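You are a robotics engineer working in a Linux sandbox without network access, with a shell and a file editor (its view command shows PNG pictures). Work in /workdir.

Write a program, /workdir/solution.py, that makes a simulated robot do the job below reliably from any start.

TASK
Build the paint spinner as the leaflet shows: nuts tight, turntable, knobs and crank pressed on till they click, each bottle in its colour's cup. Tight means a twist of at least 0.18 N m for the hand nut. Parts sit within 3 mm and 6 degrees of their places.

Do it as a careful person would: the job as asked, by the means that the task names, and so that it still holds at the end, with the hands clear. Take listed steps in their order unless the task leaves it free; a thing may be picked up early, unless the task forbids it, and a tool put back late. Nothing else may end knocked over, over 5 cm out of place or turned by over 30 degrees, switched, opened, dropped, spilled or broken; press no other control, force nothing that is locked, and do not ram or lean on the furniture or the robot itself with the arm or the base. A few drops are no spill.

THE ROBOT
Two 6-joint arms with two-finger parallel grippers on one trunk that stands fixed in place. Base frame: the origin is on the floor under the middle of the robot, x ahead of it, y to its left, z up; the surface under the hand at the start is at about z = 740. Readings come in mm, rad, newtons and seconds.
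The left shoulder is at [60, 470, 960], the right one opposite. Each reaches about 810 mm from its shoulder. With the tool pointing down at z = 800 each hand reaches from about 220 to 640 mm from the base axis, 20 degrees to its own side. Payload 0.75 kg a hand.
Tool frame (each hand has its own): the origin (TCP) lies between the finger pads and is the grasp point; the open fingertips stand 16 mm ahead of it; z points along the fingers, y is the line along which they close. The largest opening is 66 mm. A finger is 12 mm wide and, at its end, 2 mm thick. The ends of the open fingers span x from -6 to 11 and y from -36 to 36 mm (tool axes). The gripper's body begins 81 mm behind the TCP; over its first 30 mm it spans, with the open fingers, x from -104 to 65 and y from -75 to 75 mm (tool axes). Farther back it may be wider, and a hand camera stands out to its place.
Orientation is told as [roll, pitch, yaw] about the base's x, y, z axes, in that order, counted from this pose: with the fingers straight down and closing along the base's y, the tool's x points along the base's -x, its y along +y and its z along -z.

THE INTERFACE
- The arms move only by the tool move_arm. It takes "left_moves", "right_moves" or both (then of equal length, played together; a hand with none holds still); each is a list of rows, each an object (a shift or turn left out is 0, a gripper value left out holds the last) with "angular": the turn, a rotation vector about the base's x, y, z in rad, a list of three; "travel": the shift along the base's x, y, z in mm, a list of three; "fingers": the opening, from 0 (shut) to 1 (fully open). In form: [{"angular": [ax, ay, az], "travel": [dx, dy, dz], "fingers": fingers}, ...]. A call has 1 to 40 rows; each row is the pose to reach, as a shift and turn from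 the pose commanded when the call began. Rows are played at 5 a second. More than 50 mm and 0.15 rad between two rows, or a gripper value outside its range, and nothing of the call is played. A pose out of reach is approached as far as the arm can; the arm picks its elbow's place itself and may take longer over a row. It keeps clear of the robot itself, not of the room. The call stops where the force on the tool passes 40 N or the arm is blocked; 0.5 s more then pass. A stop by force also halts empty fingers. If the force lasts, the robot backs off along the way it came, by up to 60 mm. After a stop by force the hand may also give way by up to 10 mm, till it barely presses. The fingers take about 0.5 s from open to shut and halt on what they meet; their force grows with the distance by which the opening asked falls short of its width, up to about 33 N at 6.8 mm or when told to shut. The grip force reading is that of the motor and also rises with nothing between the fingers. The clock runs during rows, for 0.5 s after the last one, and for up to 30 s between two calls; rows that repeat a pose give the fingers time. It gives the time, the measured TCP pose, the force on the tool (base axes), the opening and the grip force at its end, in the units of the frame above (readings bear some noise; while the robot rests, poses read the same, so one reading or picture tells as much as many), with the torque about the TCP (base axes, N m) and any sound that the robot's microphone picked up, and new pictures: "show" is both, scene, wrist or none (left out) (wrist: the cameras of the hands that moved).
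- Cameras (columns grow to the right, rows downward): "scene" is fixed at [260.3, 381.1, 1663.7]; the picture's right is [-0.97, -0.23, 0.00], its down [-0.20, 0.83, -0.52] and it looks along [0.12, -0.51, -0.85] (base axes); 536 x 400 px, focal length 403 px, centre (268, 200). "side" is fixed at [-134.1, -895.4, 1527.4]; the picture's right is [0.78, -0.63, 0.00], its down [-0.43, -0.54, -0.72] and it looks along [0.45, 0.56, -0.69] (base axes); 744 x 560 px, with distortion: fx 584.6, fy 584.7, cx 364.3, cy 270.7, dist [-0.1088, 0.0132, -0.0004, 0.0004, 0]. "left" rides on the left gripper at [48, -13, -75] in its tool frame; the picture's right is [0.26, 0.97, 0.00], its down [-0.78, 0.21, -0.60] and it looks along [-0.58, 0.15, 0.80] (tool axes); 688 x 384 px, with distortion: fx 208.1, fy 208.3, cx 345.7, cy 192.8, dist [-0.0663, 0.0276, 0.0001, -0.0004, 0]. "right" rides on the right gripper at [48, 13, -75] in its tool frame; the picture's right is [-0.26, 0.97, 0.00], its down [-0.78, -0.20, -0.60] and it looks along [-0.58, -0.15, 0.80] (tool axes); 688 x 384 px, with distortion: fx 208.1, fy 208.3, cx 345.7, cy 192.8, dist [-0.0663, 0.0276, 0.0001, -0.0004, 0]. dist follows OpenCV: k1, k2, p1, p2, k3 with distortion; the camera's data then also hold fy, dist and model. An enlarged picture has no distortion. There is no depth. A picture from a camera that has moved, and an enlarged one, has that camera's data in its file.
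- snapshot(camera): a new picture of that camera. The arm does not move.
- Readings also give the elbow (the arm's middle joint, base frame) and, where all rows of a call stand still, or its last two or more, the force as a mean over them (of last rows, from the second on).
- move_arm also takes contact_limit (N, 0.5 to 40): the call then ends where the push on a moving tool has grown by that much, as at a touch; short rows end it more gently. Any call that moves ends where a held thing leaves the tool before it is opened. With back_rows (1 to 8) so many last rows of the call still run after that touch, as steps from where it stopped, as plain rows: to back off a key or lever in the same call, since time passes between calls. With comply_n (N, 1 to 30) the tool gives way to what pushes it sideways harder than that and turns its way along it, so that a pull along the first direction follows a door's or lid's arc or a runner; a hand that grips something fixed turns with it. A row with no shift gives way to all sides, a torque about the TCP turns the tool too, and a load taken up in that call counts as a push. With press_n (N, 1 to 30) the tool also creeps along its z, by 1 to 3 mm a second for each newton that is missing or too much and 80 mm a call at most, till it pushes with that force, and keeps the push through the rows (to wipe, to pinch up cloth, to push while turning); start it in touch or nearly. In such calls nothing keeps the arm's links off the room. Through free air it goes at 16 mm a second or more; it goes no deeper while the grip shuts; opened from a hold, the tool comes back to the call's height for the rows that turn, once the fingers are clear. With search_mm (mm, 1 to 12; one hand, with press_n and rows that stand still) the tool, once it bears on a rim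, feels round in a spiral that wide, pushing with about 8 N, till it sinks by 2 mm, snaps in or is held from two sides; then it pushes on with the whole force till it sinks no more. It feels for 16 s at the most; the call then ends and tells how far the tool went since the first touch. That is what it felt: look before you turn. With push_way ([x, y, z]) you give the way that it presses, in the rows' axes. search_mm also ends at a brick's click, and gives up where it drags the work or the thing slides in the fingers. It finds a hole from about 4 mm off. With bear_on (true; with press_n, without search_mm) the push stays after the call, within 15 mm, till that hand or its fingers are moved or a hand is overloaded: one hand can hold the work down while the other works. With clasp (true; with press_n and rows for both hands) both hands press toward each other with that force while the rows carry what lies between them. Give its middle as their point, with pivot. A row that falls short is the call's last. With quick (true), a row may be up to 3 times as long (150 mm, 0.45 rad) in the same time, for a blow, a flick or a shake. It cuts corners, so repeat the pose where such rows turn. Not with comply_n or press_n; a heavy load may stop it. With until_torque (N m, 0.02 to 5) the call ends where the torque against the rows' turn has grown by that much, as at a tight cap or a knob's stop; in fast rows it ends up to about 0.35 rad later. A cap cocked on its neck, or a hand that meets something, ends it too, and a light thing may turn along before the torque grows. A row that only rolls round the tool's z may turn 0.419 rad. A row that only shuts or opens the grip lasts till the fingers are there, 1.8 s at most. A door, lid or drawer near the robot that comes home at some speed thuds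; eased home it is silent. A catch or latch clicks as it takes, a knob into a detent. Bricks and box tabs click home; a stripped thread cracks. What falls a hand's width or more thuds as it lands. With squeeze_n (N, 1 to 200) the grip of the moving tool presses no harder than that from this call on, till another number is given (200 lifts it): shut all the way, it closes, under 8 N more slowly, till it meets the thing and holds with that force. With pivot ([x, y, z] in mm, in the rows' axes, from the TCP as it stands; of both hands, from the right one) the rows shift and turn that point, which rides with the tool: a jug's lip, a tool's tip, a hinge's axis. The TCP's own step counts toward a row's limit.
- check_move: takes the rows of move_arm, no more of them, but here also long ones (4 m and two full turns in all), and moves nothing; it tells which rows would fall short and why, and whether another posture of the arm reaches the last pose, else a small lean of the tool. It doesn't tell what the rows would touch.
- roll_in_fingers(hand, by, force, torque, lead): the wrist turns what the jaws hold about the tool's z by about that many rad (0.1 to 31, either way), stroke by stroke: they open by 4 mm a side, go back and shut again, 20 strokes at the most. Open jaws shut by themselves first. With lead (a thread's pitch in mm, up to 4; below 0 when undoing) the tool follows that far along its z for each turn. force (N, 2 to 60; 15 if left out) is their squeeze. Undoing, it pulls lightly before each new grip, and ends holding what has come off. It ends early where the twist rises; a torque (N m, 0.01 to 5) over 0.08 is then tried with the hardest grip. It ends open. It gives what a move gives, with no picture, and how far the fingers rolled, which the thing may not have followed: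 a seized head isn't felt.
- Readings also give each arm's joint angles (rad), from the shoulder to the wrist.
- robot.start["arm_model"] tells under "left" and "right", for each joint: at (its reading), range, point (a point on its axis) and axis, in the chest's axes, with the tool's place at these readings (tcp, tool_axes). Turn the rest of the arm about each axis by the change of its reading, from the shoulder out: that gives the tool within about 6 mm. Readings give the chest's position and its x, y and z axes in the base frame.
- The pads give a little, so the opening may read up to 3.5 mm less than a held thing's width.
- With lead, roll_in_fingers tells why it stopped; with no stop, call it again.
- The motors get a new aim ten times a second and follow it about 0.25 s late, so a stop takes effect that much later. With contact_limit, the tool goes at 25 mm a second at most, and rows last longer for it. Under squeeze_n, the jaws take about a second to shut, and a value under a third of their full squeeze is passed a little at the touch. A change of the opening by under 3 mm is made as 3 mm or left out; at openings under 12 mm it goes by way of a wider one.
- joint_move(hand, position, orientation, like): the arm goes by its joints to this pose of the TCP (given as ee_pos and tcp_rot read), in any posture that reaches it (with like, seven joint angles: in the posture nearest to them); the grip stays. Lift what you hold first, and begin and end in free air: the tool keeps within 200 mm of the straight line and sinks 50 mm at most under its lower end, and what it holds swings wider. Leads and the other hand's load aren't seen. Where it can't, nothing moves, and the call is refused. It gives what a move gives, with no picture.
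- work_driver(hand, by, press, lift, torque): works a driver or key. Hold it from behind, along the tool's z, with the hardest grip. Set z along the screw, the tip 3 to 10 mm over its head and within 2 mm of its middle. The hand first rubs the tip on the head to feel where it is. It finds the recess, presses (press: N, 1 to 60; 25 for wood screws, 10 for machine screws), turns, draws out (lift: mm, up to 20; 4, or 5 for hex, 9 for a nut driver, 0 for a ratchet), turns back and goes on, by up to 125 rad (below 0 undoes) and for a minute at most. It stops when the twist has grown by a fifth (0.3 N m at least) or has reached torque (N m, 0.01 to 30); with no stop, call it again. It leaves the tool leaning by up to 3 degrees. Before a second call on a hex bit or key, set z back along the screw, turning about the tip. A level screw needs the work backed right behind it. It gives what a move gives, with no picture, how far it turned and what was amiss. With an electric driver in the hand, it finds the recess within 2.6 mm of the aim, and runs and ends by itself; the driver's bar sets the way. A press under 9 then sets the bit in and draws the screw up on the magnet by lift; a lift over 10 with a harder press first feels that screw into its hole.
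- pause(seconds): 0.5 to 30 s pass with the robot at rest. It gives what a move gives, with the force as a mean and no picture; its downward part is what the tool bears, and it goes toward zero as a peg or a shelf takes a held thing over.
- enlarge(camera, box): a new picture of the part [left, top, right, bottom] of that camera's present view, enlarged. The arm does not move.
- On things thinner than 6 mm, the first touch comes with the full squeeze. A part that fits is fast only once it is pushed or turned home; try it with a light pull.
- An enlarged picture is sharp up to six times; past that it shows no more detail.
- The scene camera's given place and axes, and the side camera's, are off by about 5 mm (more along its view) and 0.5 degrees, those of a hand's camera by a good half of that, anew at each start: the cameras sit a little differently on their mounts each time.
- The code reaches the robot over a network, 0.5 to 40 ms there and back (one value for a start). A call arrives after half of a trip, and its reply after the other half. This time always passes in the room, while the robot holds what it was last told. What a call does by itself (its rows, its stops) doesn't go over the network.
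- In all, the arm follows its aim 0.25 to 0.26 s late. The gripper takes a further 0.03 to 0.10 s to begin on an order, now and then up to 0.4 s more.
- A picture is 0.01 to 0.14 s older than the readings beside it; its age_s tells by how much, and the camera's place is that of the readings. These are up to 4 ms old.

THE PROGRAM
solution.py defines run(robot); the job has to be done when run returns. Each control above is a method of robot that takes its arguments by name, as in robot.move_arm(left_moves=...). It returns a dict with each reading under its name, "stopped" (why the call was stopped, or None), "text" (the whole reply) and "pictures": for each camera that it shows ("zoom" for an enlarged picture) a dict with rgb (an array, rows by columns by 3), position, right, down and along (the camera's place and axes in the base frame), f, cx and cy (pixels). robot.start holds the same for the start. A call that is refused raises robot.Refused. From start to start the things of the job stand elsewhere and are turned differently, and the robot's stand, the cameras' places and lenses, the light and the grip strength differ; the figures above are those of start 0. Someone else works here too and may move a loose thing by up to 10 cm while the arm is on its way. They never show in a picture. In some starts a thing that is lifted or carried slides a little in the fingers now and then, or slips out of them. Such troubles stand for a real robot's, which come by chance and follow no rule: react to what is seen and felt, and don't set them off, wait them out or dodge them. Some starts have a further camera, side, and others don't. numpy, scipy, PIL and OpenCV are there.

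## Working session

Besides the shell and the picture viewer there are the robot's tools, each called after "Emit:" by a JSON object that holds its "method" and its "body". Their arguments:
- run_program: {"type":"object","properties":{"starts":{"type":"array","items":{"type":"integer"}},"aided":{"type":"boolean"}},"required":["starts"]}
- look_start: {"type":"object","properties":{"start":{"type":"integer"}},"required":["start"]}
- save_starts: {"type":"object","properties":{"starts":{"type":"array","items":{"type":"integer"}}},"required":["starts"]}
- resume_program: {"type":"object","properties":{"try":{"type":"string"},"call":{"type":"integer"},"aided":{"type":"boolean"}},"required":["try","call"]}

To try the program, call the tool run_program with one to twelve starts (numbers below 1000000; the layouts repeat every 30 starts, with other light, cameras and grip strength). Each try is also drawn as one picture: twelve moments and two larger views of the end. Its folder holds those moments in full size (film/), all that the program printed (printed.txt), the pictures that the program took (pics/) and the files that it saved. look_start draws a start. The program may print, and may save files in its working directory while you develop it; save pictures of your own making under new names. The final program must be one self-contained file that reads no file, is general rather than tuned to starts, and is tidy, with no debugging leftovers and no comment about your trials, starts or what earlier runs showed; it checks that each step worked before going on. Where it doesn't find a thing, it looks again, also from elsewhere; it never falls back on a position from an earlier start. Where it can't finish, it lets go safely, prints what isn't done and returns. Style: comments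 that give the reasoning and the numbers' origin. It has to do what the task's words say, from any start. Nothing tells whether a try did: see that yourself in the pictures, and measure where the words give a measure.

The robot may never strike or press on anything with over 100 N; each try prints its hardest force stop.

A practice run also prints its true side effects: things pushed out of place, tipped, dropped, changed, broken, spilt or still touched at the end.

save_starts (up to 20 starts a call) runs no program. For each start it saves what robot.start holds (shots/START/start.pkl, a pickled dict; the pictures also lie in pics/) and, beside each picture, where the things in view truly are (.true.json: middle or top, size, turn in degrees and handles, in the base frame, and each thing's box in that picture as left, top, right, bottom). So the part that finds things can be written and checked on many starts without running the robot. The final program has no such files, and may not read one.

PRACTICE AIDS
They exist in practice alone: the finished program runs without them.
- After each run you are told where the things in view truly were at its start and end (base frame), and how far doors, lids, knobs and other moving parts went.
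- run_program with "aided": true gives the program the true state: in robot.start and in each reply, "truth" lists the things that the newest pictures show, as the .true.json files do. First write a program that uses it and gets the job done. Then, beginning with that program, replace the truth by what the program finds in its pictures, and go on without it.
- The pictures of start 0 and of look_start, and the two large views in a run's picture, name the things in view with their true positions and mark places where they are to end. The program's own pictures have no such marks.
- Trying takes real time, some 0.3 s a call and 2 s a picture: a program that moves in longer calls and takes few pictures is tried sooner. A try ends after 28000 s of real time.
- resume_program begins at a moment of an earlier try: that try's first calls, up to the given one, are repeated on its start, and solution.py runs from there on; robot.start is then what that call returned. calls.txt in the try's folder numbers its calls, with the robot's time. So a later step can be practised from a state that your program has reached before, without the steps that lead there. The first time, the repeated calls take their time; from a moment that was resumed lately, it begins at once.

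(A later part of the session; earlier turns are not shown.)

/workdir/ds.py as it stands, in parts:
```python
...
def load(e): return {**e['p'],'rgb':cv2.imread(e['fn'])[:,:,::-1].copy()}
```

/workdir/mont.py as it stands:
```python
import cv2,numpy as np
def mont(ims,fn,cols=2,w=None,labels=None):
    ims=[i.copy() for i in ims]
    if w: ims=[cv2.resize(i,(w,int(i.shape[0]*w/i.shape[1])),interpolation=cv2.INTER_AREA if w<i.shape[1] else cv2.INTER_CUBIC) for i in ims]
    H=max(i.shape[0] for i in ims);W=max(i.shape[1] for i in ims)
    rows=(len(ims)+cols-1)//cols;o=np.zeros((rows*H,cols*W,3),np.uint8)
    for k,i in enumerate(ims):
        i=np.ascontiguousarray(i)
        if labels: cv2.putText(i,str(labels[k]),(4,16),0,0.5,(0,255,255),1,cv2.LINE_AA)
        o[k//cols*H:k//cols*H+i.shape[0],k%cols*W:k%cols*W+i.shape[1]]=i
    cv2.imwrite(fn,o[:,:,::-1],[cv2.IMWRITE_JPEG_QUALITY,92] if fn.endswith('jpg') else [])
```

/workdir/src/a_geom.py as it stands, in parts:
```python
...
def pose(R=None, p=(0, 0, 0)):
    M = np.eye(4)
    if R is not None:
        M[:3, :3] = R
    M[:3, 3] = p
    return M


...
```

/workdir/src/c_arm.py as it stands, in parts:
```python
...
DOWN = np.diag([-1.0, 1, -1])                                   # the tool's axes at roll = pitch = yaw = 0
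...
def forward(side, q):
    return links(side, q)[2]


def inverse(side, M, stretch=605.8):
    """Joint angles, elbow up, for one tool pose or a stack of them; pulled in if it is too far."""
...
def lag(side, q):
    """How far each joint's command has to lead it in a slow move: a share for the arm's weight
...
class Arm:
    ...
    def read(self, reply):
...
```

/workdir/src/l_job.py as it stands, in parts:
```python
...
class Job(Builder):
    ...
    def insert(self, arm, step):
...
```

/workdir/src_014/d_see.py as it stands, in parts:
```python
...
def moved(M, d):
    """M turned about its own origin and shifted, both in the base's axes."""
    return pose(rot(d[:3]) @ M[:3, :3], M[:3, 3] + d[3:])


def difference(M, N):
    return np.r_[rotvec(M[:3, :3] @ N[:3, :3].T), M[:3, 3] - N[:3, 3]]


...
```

```bash
cd /workdir && cat > exp/a1.py <<'E'
import glob,pickle,sys
src=''.join(open('/workdir/'+f).read() for f in open('/workdir/src/ORDER').read().split());exec(src)
np.set_printoptions(precision=0,suppress=True,linewidth=200)
for d in sorted(glob.glob('/workdir/runs/015_start*'))[:3]:
    L=pickle.load(open(d+'/log.pkl','rb'));C=None;h='right';print(d)
    for i,(n,k,o) in enumerate(L):
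        if n!='move_arm' or h+'_moves' not in k: continue
        M=pose(Rotation.from_euler('xyz',o[h+'_tcp_rot']).as_matrix()@DOWN,o[h+'_ee_pos']);q=inverse(h,M)
        r=k[h+'_moves'][-1]
        if o['stopped']: C=M;why=o['stopped'].split(':')[1][:12];i0=i;res=[];F=o[h+'_force'];sag=difference(forward(h,q+lag(h,q)[0]),M)
        elif C is not None:
            C=moved(C,np.r_[r['angular'],r['travel']])
            rows=k[h+'_moves']
            if len(rows)>3 and rows[-1]==rows[-3] and (abs(q-ql)[[1,2,4]]>0.004).all() and o[h+'_force'][2]<4:
                w,f=lag(h,q);b=difference(forward(h,q+w+np.sign(q-ql)*f),C);b[:3]*=1000;res.append(b)
                if len(res)==5: print(i0,why,F[2],'bias',np.median(res,0),'sag',sag*([1000]*3+[1]*3))
        ql=q
E
python3 exp/a1.py 2>/dev/null
```

```text
/workdir/runs/015_start0
305  it sank and 3.6 bias [-12. -22.   6.   5.  -1.   8.] sag [ -4. -27.  -2.   5.  -1.  12.]
381  it sank and 2.3 bias [23. -3. -7.  6.  2.  9.] sag [ 14. -24.  -1.   5.   3.  10.]
424  it sank and 7.8 bias [ 1. 18. -3.  3.  3.  6.] sag [ 18. -17.  -1.   3.   4.   8.]
522  the torque  0.0 bias [ -6. -14.  16.   2.   2.   6.] sag [ 18. -17.  -1.   4.   4.   8.]
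966  the torque  5.4 bias [ 27. -10.   8.   3.   2.  12.] sag [ 13. -29.   0.   5.   2.  15.]
1263  it sank and 6.5 bias [ 14. -14.  -2.   5.   2.   8.] sag [ 16. -24.   1.   5.   3.  12.]
/workdir/runs/015_start11
239  it sank and 3.4 bias [  8.  -4. -13.   1.  -0.   3.] sag [ 19. -17.  -1.   3.   4.   8.]
340  the held th 0.0 bias [11. 12.  3.  2. -2.  5.] sag [-17. -15.  -1.   3.  -3.   6.]
564  the torque  -0.2 bias [-12.  -8.   8.   3.   1.  11.] sag [  9. -30.  -0.   5.   2.  14.]
649  it sank and 4.9 bias [ 8.  6. -7.  3.  3.  5.] sag [ 16. -12.  -1.   2.   3.   5.]
746  the torque  -0.4 bias [  9. -14.  12.   3.   3.   4.] sag [ 13. -15.  -1.   4.   3.   4.]
945  it sank and 8.1 bias [  4. -14.   2.   4.   1.   8.] sag [ 10. -25.  -1.   5.   2.  10.]
/workdir/runs/015_start14
146  the held th 0.9 bias [  1. -18.   2.   4.   0.   5.] sag [  5. -24.  -1.   5.   1.   8.]
272  it sank and 3.1 bias [ 30. -17.  -4.   3.   4.  17.] sag [ 30. -21.   1.   3.   5.  20.]
427  it sank and 5.6 bias [ 16. -26.   1.   4.   3.  17.] sag [ 20. -31.  -2.   5.   3.  21.]
486  the torque  -2.6 bias [ 20. -22.  -6.   5.   3.  16.] sag [ 25. -29.  -1.   5.   4.  21.]
548  the torque  -2.7 bias [ 19. -32.   2.   3.   6.  17.] sag [ 24. -29.  -1.   5.   4.  21.]
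626  the torque  -3.4 bias [ 22. -23.   2.   5.   4.  15.] sag [ 23. -30.  -1.   5.   4.  21.]
658  the torque  -2.3 bias [ 23. -24.   1.   4.   5.  14.] sag [ 24. -29.  -1.   5.   4.  21.]
734  the torque  -1.1 bias [ 19. -21.  -0.   5.   4.  14.] sag [ 24. -29.  -1.   5.   4.  21.]
803  it sank and 4.5 bias [ -8. -20.   6.   5.   2.   9.] sag [  6. -29.  -1.   6.   1.  12.]
927  the torque  -0.1 bias [-13. -20.   5.   4.   2.   9.] sag [ 12. -27.  -1.   5.   2.  12.]
1045  it sank and 4.1 bias [ 22. -14.  -2.   3.   3.  14.] sag [ 27. -22.   0.   3.   4.  18.]
1087  it sank and 4.2 bias [24. -6.  4.  2.  3. 13.] sag [ 27. -22.  -0.   3.   4.  18.]
1121  it sank and 4.6 bias [ 25. -10.   3.   3.   3.  13.] sag [ 27. -22.  -0.   3.   4.  18.]
```

```bash
cd /workdir; cat > exp/lg.sh <<'E'
#!/bin/bash
# lg.sh run from to [width]
awk -v a=$2 -v b=$3 '($1+0>=a && $1+0<=b) || ($1=="#" && $2>=a && $2<=b)' /workdir/runs/$1/log.txt | sed -E 's/ +/ /g; s/\[ /\[/g; s/ \]/\]/g; s/\. / /g; s/\.\]/]/g; s/ [0-9]+s / /; s/stopped in row//; s/the commanded pose.*one//' | cut -c1-${4:-170}
E
chmod +x exp/lg.sh; exp/lg.sh 015_start6 322 349; exp/lg.sh 015_start6 378 382;  echo; exp/lg.sh 015_start7 278 294
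```

```text
322 r travel<bring_over r2 [-1.6 -0.6 -24.1] p[670.4 -140.2 852.4] F[2 1 2] M[-0.09 0.08 0.01] w16.6 g19 
# 323 see spacer check_load 0.73 d [-0.03 -0.05 0] [0.16 0.12 -0.05] at [673.04 -136.4 821.74] tilt 0.78
324 r approach<bring_over r1 [2.6 1.8 -0.2] p[670.7 -139.6 847.6] F[-8 -3 1] M[-0.03 -0.09 -0.03] w16.6 g19 
325 r approach<bring_over r5 [-3.7 -1.2 -17.2] p[669 -139.1 834.9] F[2 1 2] M[-0.06 0.1 0.05] w16.6 g19 
326 r approach<bring_over r2 [6.2 1.9 47.4] p[670.3 -140.4 843.7] F[1 0 -2] M[-0.02 -0.06 -0.03] w16.6 g19 
327 r approach<bring_over r4 [-7.3 1 -43] p[670.1 -140 835] F[1 0 2] M[-0.07 0.11 0.03] w16.6 g18 
# 327 over [0.25 -0.41 56.02] [0.17 -0 -0.21]
328 r sink<work_in r5 [-0.3 0.1 -7.4] p[670.7 -139.5 834.9] F[-6 -3 6] M[-0.05 -0.02 0] w16.6 g19 
# 328 sunk 55.94 [0.79 0.07]
329 r feel_round<work_in r3 [0 0 0] p[667.5 -140.8 826.1] F[-0 0 7] M[-0.04 -0.05 -0.02] w16.6 g18 {'press_n': 8, 'search_mm': 3}  3 (right hand): it sank and bears again
# 329 searched 47.11
330 r push<bear r3 [3.7 1.2 9.3] p[667.5 -140.9 826.1] F[-8 -3 -0] M[0.01 0.06 0.01] w16.6 g18 
331 r push<bear r3 [-14.1 4.9 -17.4] p[667.3 -140.6 826.1] F[11 2 1] M[-0.05 -0.26 -0.06] w16.6 g18 
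332 r push<bear r3 [15.2 -21.3 -0.4] p[667.2 -141.7 827.1] F[-3 4 -0] M[0.18 -0.16 -0.04] w16.6 g18 
333 r push<bear r3 [-16.7 17.9 -12.4] p[667.3 -141.3 826.5] F[15 4 7] M[-0.08 0.02 0.05] w16.6 g18 
334 r push<bear r3 [22.5 -14.8 18.4] p[668.1 -141.4 826.6] F[-13 -1 3] M[-0.01 0.45 0.15] w16.6 g18 
335 r wiggle<work_in r17 [0 0 0] p[679.8 -158.6 826.1] F[-3 -2 1] M[-0.03 0.18 0.07] w16.6 g18 
# 335 wiggled 47.09 [-2.82 -2.28 1.46]
336 r sink<work_in r9 [-7.2 15.1 7] p[679.5 -157.5 828.7] F[-6 -9 -1] M[-0.11 -0.06 -0.03] w16.6 g18 
# 336 sunk 49.72
337 r push<bear r3 [4.6 -32.3 -19.8] p[678.6 -160 830.4] F[5 5 1] M[0.14 -0.26 -0.04] w16.6 g18 
338 r push<bear r3 [-5.9 11.3 -4.1] p[678.5 -160.1 830] F[7 3 3] M[0.09 -0.11 -0.02] w16.6 g18 
339 r wiggle<work_in r18 [0 0 0] p[677 -161.9 826.1] F[1 -1 8] M[-0.08 -0.02 -0.01] w16.6 g18 
# 339 wiggled 47.11 [0.89 -0.68 8.19]
340 r sink<work_in r9 [2.8 20 24.1] p[678.4 -158.2 828] F[-5 -8 -1] M[-0.28 0.14 0.05] w16.6 g18 
# 340 sunk 49.01
341 r push<bear r3 [4.9 -32.5 -20.2] p[677.8 -159.9 826.3] F[9 7 1] M[0.16 -0.26 -0.01] w16.6 g19 
342 r push<bear r3 [-4.1 12.9 -1.6] p[677.8 -159.9 826] F[2 1 2] M[0.09 -0.08 0.06] w16.6 g18 
343 r push<bear r3 [-2.5 -0.7 -5.6] p[677.8 -159.6 823.7] F[5 2 3] M[0.16 -0.31 -0.05] w16.6 g19 
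344 r wiggle<work_in r19 [0 0 0] p[682.4 -174.4 816.8] F[3 -5 2] M[-0.04 -0.07 -0.08] w16.6 g18 
# 344 wiggled 37.84 [2.99 -4.63 1.85]
345 r sink<work_in r13 [1.4 21.6 18.7] p[684.1 -164.3 825] F[-6 -11 1] M[-0.31 0.03 0] w16.6 g18 
# 345 sunk 46.04
346 r push<bear r4 [13.1 -45.8 -15.2] p[683.9 -166.5 824.6] F[5 7 -0] M[0.12 -0.21 -0.04] w16.6 g18 
347 r push<bear r3 [-14.5 25.1 -7.6] p[683.9 -166.2 821.7] F[13 3 4] M[0.06 -0.07 -0.01] w16.6 g18 
348 r wiggle<work_in r17 [0 0 0] p[673.6 -156.9 812.5] F[3 1 2] M[0.14 -0.08 0.02] w16.6 g18 
# 348 wiggled 33.58 [3.14 1.26 1.65]
349 r sink<work_in r8 [1.5 20.6 18.5] p[675.5 -153 816.7] F[-11 -10 0] M[-0.23 0.22 0.11] w16.6 g19 
# 349 sunk 37.71
# 349 mishap won't go down
378 r sink<work_in r5 [13.8 -2.5 21.6] p[676.4 -148.9 820.2] F[-18 -6 2] M[-0.11 0.41 0.11] w16.6 g18 
# 378 sunk 41.13
# 378 mishap won't go down
379 r recover<drive r5 [4.5 2.6 57] p[676.9 -147.9 831.2] F[-3 -0 -5] M[0.02 0.07 -0.02] w16.6 g19 
# 380 see spacer check_load 0.51 d [-7.57 10.27 -1.65] [0.85 0.86 -1.36] at [679.88 -143.35 798.78] tilt 13.92
381 r travel<set_down r3 [-2.8 -1.1 55.1] p[678 -152.6 853.6] F[13 5 -6] M[0.09 -0.12 -0.07] w16.6 g18 
382 r swing_to<travel r14 [-336.5 183 8.9] p[673.9 -150.5 847.4] F[-4 -1 -1] M[-0.04 0.12 0.07] w16.6 g18  2 (right hand): the arm was blocked;  
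# 382 Traceback (most recent call last):

# 278 see spacer check_load 0.99 d [0.05 0.09 -0] [-0.03 0.07 -0.04] at [480.56 -52.09 821.57] tilt 0.23
279 r approach<bring_over r1 [-1.9 1.6 -6.9] p[480.6 -52.5 840.6] F[1 1 1] M[-0.07 0.1 -0.02] w17.1 g18 
280 r approach<bring_over r5 [-0.2 0.7 -10.3] p[480.1 -51.4 830] F[1 1 2] M[-0.07 0.11 0.01] w17.1 g18 
# 280 over [0.17 0.12 57.18] [-0.02 -0.18 -0.31]
281 r sink<work_in r5 [1.5 -1.8 -7] p[480.5 -50.8 826.6] F[-3 -2 7] M[-0.24 0.16 0.01] w17.1 g19 
# 281 sunk 53.81 [0.53 0.69]
282 r feel_round<work_in r3 [0 0 0] p[480.4 -51.1 811.3] F[-1 -0 6] M[0.11 -0.07 0.01] w17.1 g18 {'press_n': 8, 'search_mm': 3}  3 (right hand): it sank and bears again, 
# 282 searched 38.54
283 r wiggle<work_in r16 [0 0 0] p[480.4 -51.1 812.8] F[-5 -6 -0] M[-0.02 -0.01 0.02] w17.1 g18 
# 283 wiggled 40.03 [-5.34 -5.71 -0.25]
284 r sink<work_in r5 [1.3 1.3 -1.4] p[480.4 -51.1 812.8] F[-4 -4 1] M[-0.16 0.14 -0.01] w17.1 g18 
# 284 sunk 40.03
285 r push<bear r3 [-5.5 -6.4 -9] p[479.6 -51.9 811.8] F[4 5 2] M[-0.01 0.01 0.01] w17.1 g18 
286 r push<bear r3 [-0.2 5.2 -0.6] p[479.5 -51 809.9] F[2 1 2] M[-0.07 0.11 -0.01] w17.1 g18 
287 r wiggle<work_in r17 [0 0 0] p[478.5 -53.3 804.9] F[2 1 1] M[-0.13 0.05 0.02] w16.4 g16 
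# 287 wiggled 32.14 [1.71 1.12 1.01]
288 r sink<work_in r5 [4.7 2.2 5.6] p[479.6 -52.6 807.9] F[-9 -9 -1] M[0.05 -0.01 -0.03] w16.4 g17 
# 288 sunk 35.09
289 r push<bear r3 [-10.2 -12.6 -15.4] p[478.2 -53.5 807.7] F[7 7 4] M[0.28 -0.28 -0.04] w16.4 g17 
290 r wiggle<work_in r17 [0 0 0] p[473.6 -54.5 804.4] F[2 5 2] M[0.13 -0.03 -0.02] w16.4 g17 
# 290 wiggled 31.56 [1.96 4.54 2.13]
291 r sink<work_in r5 [14.7 13.8 15.5] p[478.1 -51.9 804.5] F[-12 -11 5] M[-0.32 0.21 0.03] w16.4 g16 
# 291 sunk 31.75
292 r wiggle<work_in r16 [0 0 0] p[487.7 -51.5 807.6] F[-5 -9 -0] M[-0.05 -0.08 0.01] w16.4 g17 
# 292 wiggled 34.77 [-4.6 -8.63 -0.32]
293 r sink<work_in r5 [-5.5 -2.1 -1.5] p[487 -52.1 806.5] F[8 5 2] M[-0.03 -0.06 -0.03] w16.4 g17 
294 r sink<work_in r5 [0.3 0.2 -1.1] p[486.9 -52.1 806.5] F[8 4 -0] M[-0.03 -0.15 -0.01] w16.4 g17 
# 294 sunk 33.67
# 294 mishap won't go down
```

```bash
cd /workdir; rm -f v/a.jpg; cat exp/ov.py; python3 exp/ov.py 3 520 015_start7:1314 015_start7:1318 015_start11:1195 015_start11:1199 015_start0:1482 015_start0:1209_*turn 015_start11:0938_*turn 015_start7:1068_*spin 015_start14:1091
```

```text
import sys,glob,cv2;sys.path.insert(0,'/workdir')
from mont import mont
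# ov.py cols width run:pattern ...
ims=[];lab=[]
for a in sys.argv[3:]:
    r,p=a.split(':')
    for f in sorted(glob.glob(f'/workdir/runs/{r}/o{p}*.jpg')): ims.append(cv2.imread(f)[:,:,::-1]);lab.append(r.split('start')[1]+' '+f.split('/')[-1][:-4])
mont(ims,'/workdir/v/a.jpg',int(sys.argv[1]),int(sys.argv[2]),lab);print(len(ims))
9
```

View /workdir/v/a.jpg

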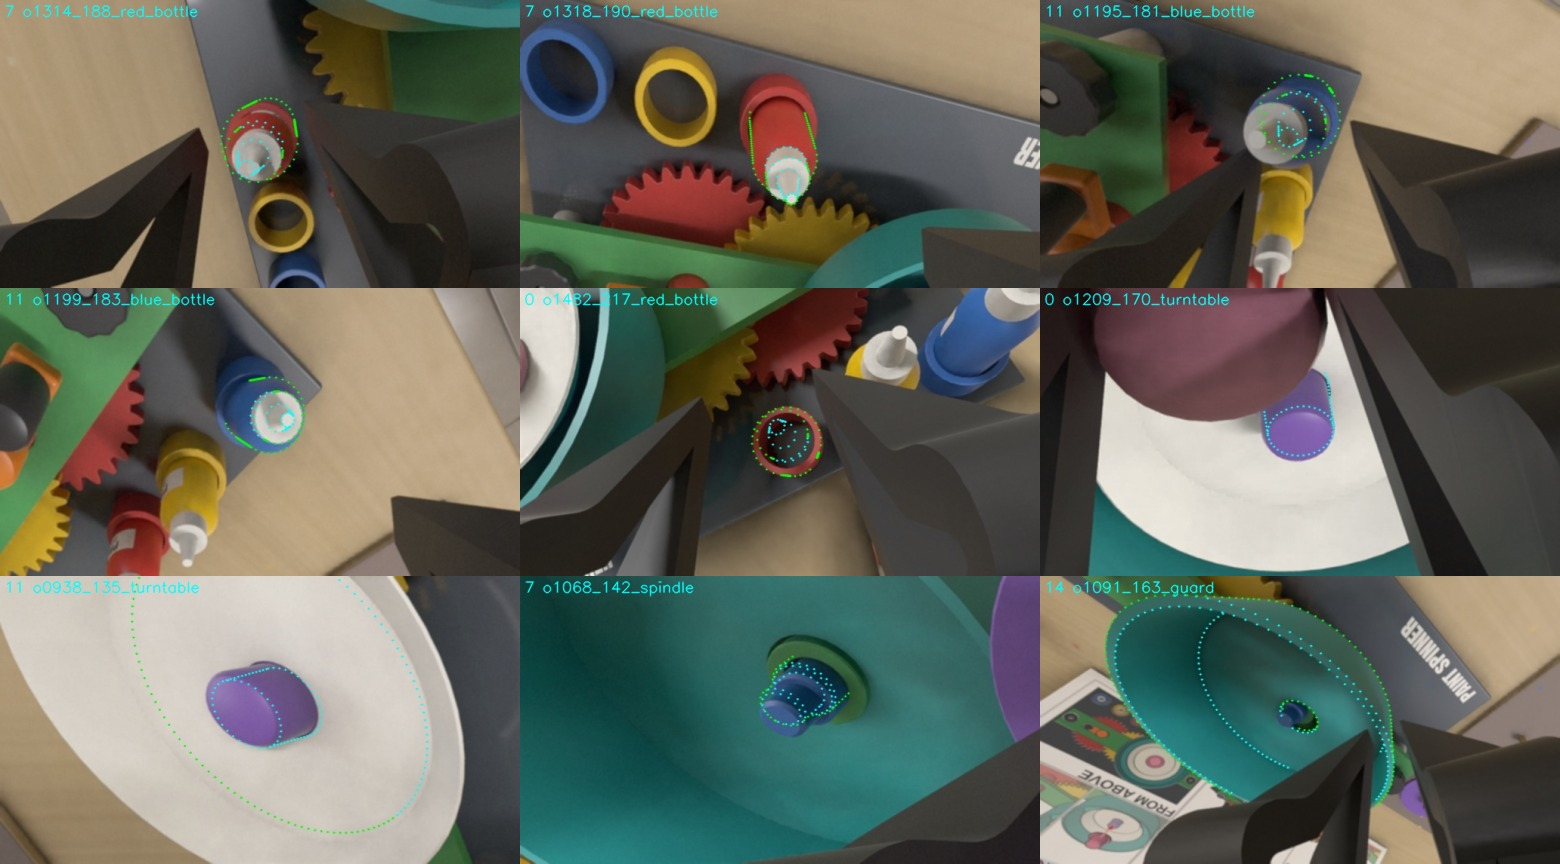

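```bash
cd /workdir; rm -f v/a.jpg; ls runs/015_start6/ | grep pin; ls runs/015_start6/pics | head -3; ls runs/015_start6/pics | wc -l; grep -n "enlarge" runs/015_start6/calls.txt | sed -n 95,100p | cut -c1-200; exp/lg.sh 015_start23 274 291 150; exp/lg.sh 015_start7 1110 1142 130 | grep "^#"; exp/lg.sh 015_start11 805 810 | grep "^#"; exp/lg.sh 015_start11 610 617
```

```text
o0115_005_pin.jpg
o0149_013_pin.jpg
o0173_018_spindle.jpg
o0176_019_spindle.jpg
o0183_020_spindle.jpg
o0188_022_pin.jpg
o0189_023_spindle.jpg
o0193_025_spindle.jpg
o0215_026_spindle.jpg
o0259_034_pin.jpg
o0289_039_pin.jpg
o0319_047_pin.jpg
o0355_052_pin.jpg
000_left.json
000_left.png
000_right.json
208
351:351 564.3 s enlarge
354:354 568.6 s enlarge
355:355 568.7 s enlarge
356:356 569.0 s enlarge
359:359 572.3 s enlarge
380:380 632.6 s enlarge
# 274 see spacer on_seat 0.85 d [-0.11 0.18 -0.01] [-0.25 1.1 1.15] at [700.93 -133.35 749.12] tilt 0.21
# 274 seen on seat 0.85 [-0.25 1.1 1.15] 0.21
# 274 CHECKPOINT 5
275 r travel<look_from_above r6 [-5.5 1.4 120] p[699.2 -140.4 935.4] F[-1 -0 -2] M[0.04 -0.06 -0.06] w30.4 g0 
276 r swing_to<travel r14 [-145 -374.7 -30.4] p[559.6 -519.9 934.8] F[6 -0 -0] M[-0.03 -0.14 0] w66.1 g0 
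# 277 see bridge inspect 0.98 d [6.02 0.81 -0.21] [-1.12 3.29 3.83] at [604.19 -511.1 752.88] tilt 0.87
# 277 plan bridge 1.62 right 0.11 20.00 [-23.34 0 14.99] None
278 r swing_to<travel r5 [22.7 13.8 3.5] p[582.2 -507.2 939] F[5 -1 0] M[0.03 0.12 0] w55.3 g0 
279 r travel<take r7 [-0.6 -5.2 -151.6] p[580.9 -507.3 806.1] F[1 -1 2] M[-0.01 0.07 0.03] w55.3 g0 
# 280 see bridge take 0.93 d [0.29 0.07 0.1] [-0.06 0.59 0.18] at [604.12 -510.45 752.99] tilt 0.34
281 r approach<take r1 [0.5 -2.5 -5.6] p[581.9 -509.1 801.3] F[1 0 2] M[0.02 0.09 -0.02] w55.3 g0 
282 r approach<take r5 [-1.2 -0.1 -11.5] p[580.7 -508.7 789] F[1 -0 1] M[-0.02 0.12 0.03] w55.3 g0 
283 r take<fetch r7 [0.4 -0.8 -20.8] p[579.5 -511.8 765] F[-1 0 1] M[0.05 -0.02 0.01] w55.3 g0 
284 r fingers<take r1 [0 0 0] p[579.5 -511.7 764.9] F[-2 0 1] M[0.03 -0.23 -0.03] w45.0 g33 {'squeeze_n': 33} 
285 r take<fetch r5 [5.3 -0.1 27.5] p[577.8 -511.8 772.1] F[3 -0 -4] M[0.01 -0.11 -0.04] w45.0 g33 
286 r take<fetch r3 [1.7 0.9 24.3] p[578.2 -512.2 793.9] F[0 0 -3] M[-0.02 -0.05 0] w45.0 g33 
# 287 see bridge check_load 0.90 d [0.8 -0.27 0.23] [0.26 -1.74 -0.37] at [602.73 -512.55 781.73] tilt 1.08
# 287 mishap sits badly in the hand
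288 r recover<drive r4 [-1 0.7 15.3] p[577.5 -511.1 809.5] F[-1 -0 -3] M[0 -0.08 0.01] w45.0 g33 
# 289 see bridge check_load 0.90 d [0.08 -0.03 -0.01] [0.05 -0.02 -0.01] at [602.28 -511.72 797.47] tilt 1.10
# 289 mishap sits badly in the hand
290 r recover<drive r4 [-0.8 0.7 15.5] p[577.2 -510.7 824.8] F[-1 -0 -4] M[-0.03 -0.06 0.01] w45.0 g32 
# 291 see bridge check_load 0.89 d [0.03 0.02 0] [-0.11 0.03 0.02] at [601.78 -511.35 812.22] tilt 1.42
# 291 Traceback (most recent call last):
# 1110 see turntable on_seat 0.95 d [0.22 -0.16 -0.04] [2.56 0.68 0.69] at [491.37 -142.71 801.15] tilt 0.25
# 1110 seen on seat 0.95 [2.56 0.68 0.69] 0.25
# 1110 CHECKPOINT 10
# 1115 see dish inspect 0.88 d [0.36 0.66 -1.04] [-0.04 -0.5 -0.31] at [319.47 269.46 743.61] tilt 5.22
# 1115 plan dish 0.74 left 0.03 45.00 [49.42 -32.77 18.99] None
# 1118 see dish take 0.91 d [-5.99 -0.27 -0.13] [0.23 0.58 1.32] at [319.7 269.92 744.83] tilt 6.02
# 1126 see dish check_load 0.93 d [2.39 0.57 -0.53] [2.18 1.08 2.31] at [322.58 271.04 776.95] tilt 3.86
# 1126 mishap sits badly in the hand
# 1128 see dish check_load 0.96 d [-0.1 -0.05 -0.01] [0.17 -0.11 0] at [330.62 265.2 789.98] tilt 4.21
# 1128 mishap sits badly in the hand
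# 1130 see dish check_load 0.98 d [-0.03 -0.09 0] [0.08 -0.03 0.01] at [337.53 259.74 801.41] tilt 4.16
# 1142 see dish inspect 0.93 d [-0.11 0.04 -0] [-1.62 -1.35 -1.04] at [425.6 201.57 746.63] tilt 0.16
# 1142 Traceback (most recent call last):
# 1142 CHECKPOINT 11
# 805 see base tighten 0.82 d [0.21 0.03 -0.1] [-0.21 0.09 0.03]
# 805 CHECKPOINT 8
# 810 see guard inspect 0.90 d [0.24 0.2 -0.24] [-0.09 0.8 -0.61] at [654.33 11.7 743.13] tilt 4.43
# 810 Traceback (most recent call last):
# 810 CHECKPOINT 9
# 610 see nut inspect 0.86 d [5.83 2.06 -0.58] [-3.81 1.75 -4.79] at [192.87 -539.55 740.68] tilt 5.88
# 610 plan nut 0.42 right 0.01 20.00 [2.59 -3.29 19.09] None
611 r swing_to<travel r4 [-20.4 28.4 0.1] p[201.4 -544.3 844.5] F[0 -1 1] M[-0.07 -0.13 -0.02] w37.0 g0 right hand out of reach, approached as far as the arm can: row 4 (
612 r travel<take r3 [1.2 -0.4 -50.7] p[200.9 -545 795] F[2 -0 1] M[0.07 0.12 0.02] w37.0 g0 
# 613 see nut take 0.90 d [-0.05 -0.03 -0.45] [-0.31 -0.27 0.84] at [193.95 -539.61 742.77] tilt 0.05
614 r approach<take r5 [-3.1 3.9 -11.3] p[198.1 -541.1 784.6] F[1 -1 2] M[0.08 0.09 -0.04] w37.0 g0 
615 r take<fetch r7 [-0.4 0.3 -22.9] p[197.9 -540.8 776.9] F[1 -2 2] M[0.02 0.13 -0.05] w37.0 g0 right hand out of reach, approached as far as the arm can: row 3 (row 3: 
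616 r take<fetch r6 [5.9 -3.1 -14.8] p[197.8 -540.7 776.7] F[1 -0 2] M[0.04 0.14 -0.03] w37.0 g0 right hand out of reach, approached as far as the arm can: row 1 (row 1: 
# 616 mishap blocked the fingers
617 r recover<drive r7 [2 -0.8 40.5] p[192.9 -538.5 811.3] F[0 -0 -4] M[-0.06 -0.13 0.04] w37.0 g0 
```

```bash
cd /workdir && grep -h -o "right hand out of.*\|left hand out of.*" runs/01[345]*/log.txt | cut -c1-330 | sed -E 's/[0-9]+/N/g' | sort | uniq -c | sort -rn | head; grep -h "^61[15] " runs/015_start11/log.txt | cut -c120-; grep -c "out of reach" runs/015*/log.txt; grep -h "out of reach" runs/01[345]*/log.txt | sed -E 's/ +/ /g' | grep -o "^[0-9]* .*p\[[^]]*\]" | head -20; ls runs/015_start6/pics | sed -n 150,160p; python3 - <<'E'
import sys;sys.path.insert(0,'/workdir')
from mont import mont
import cv2
n=0;idx={}
for l in open('/workdir/runs/015_start6/calls.txt'):
    if 'enlarge' in l: n+=1;idx[int(l.split()[0])]=n
import glob
fs=sorted(glob.glob('/workdir/runs/015_start6/pics/*zoom*.png'));print(len(fs),n)
ims=[cv2.imread(fs[idx[k]-1])[:,:,::-1] for k in (259,319)]
mont(ims,'/workdir/v/a.jpg',2,760,['a','b'])
E
```

```text
      6 right hand out of reach, approached as far as the arm can: row N (row N: the arm would meet the robot's body; short by N.N mm and N.N rad)
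      1 left hand out of reach, approached as far as the arm can: row N (row N: joint N at its end (N is at the shoulder); short by N.N mm and N.N rad) | the left tool went since the first touch: [N.N, N.N, -N.N]
      1 left hand out of reach, approached as far as the arm can: row N (row N: joint N at its end (N is at the shoulder); short by N.N mm and N.N rad)
   right hand out of reach, approached as far as the arm can: row 4 (row 4: the arm would meet the robot's body; short by 4.0 mm and 0.017 rad)
ght hand out of reach, approached as far as the arm can: row 3 (row 3: the arm would meet the robot's body; short by 6.0 mm and 0.0 rad)
runs/015_start0/log.txt:0
runs/015_start11/log.txt:6
runs/015_start14/log.txt:1
runs/015_start23/log.txt:0
runs/015_start6/log.txt:0
runs/015_start7/log.txt:0
603 1145s l swing_to<travel r17 [ 104.9 -439.6 2.4] p[ 382.2 161.1 1114.6]
611 1042s r swing_to<travel r4 [-20.4 28.4 0.1] p[ 201.4 -544.3 844.5]
615 1046s r take<fetch r7 [ -0.4 0.3 -22.9] p[ 197.9 -540.8 776.9]
616 1047s r take<fetch r6 [ 5.9 -3.1 -14.8] p[ 197.8 -540.7 776.7]
625 1058s r take<fetch r7 [ -0.5 0.1 -22.9] p[ 198.5 -538.7 787. ]
626 1058s r take<fetch r7 [ -0.5 0.1 -22.9] p[ 198.5 -538.7 787. ]
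631 1067s r swing_to<travel r13 [-11.1 38.1 -1. ] p[ 199.7 -537.8 840. ]
1003 1770s l feel_round<work_in r3 [0. 0. 0.] p[560.4 -60.3 825. ]
248_zoom.png
251_zoom.json
251_zoom.png
255_zoom.json
255_zoom.png
265_zoom.json
265_zoom.png
279_zoom.json
279_zoom.png
283_zoom.json
283_zoom.png
100 100
```

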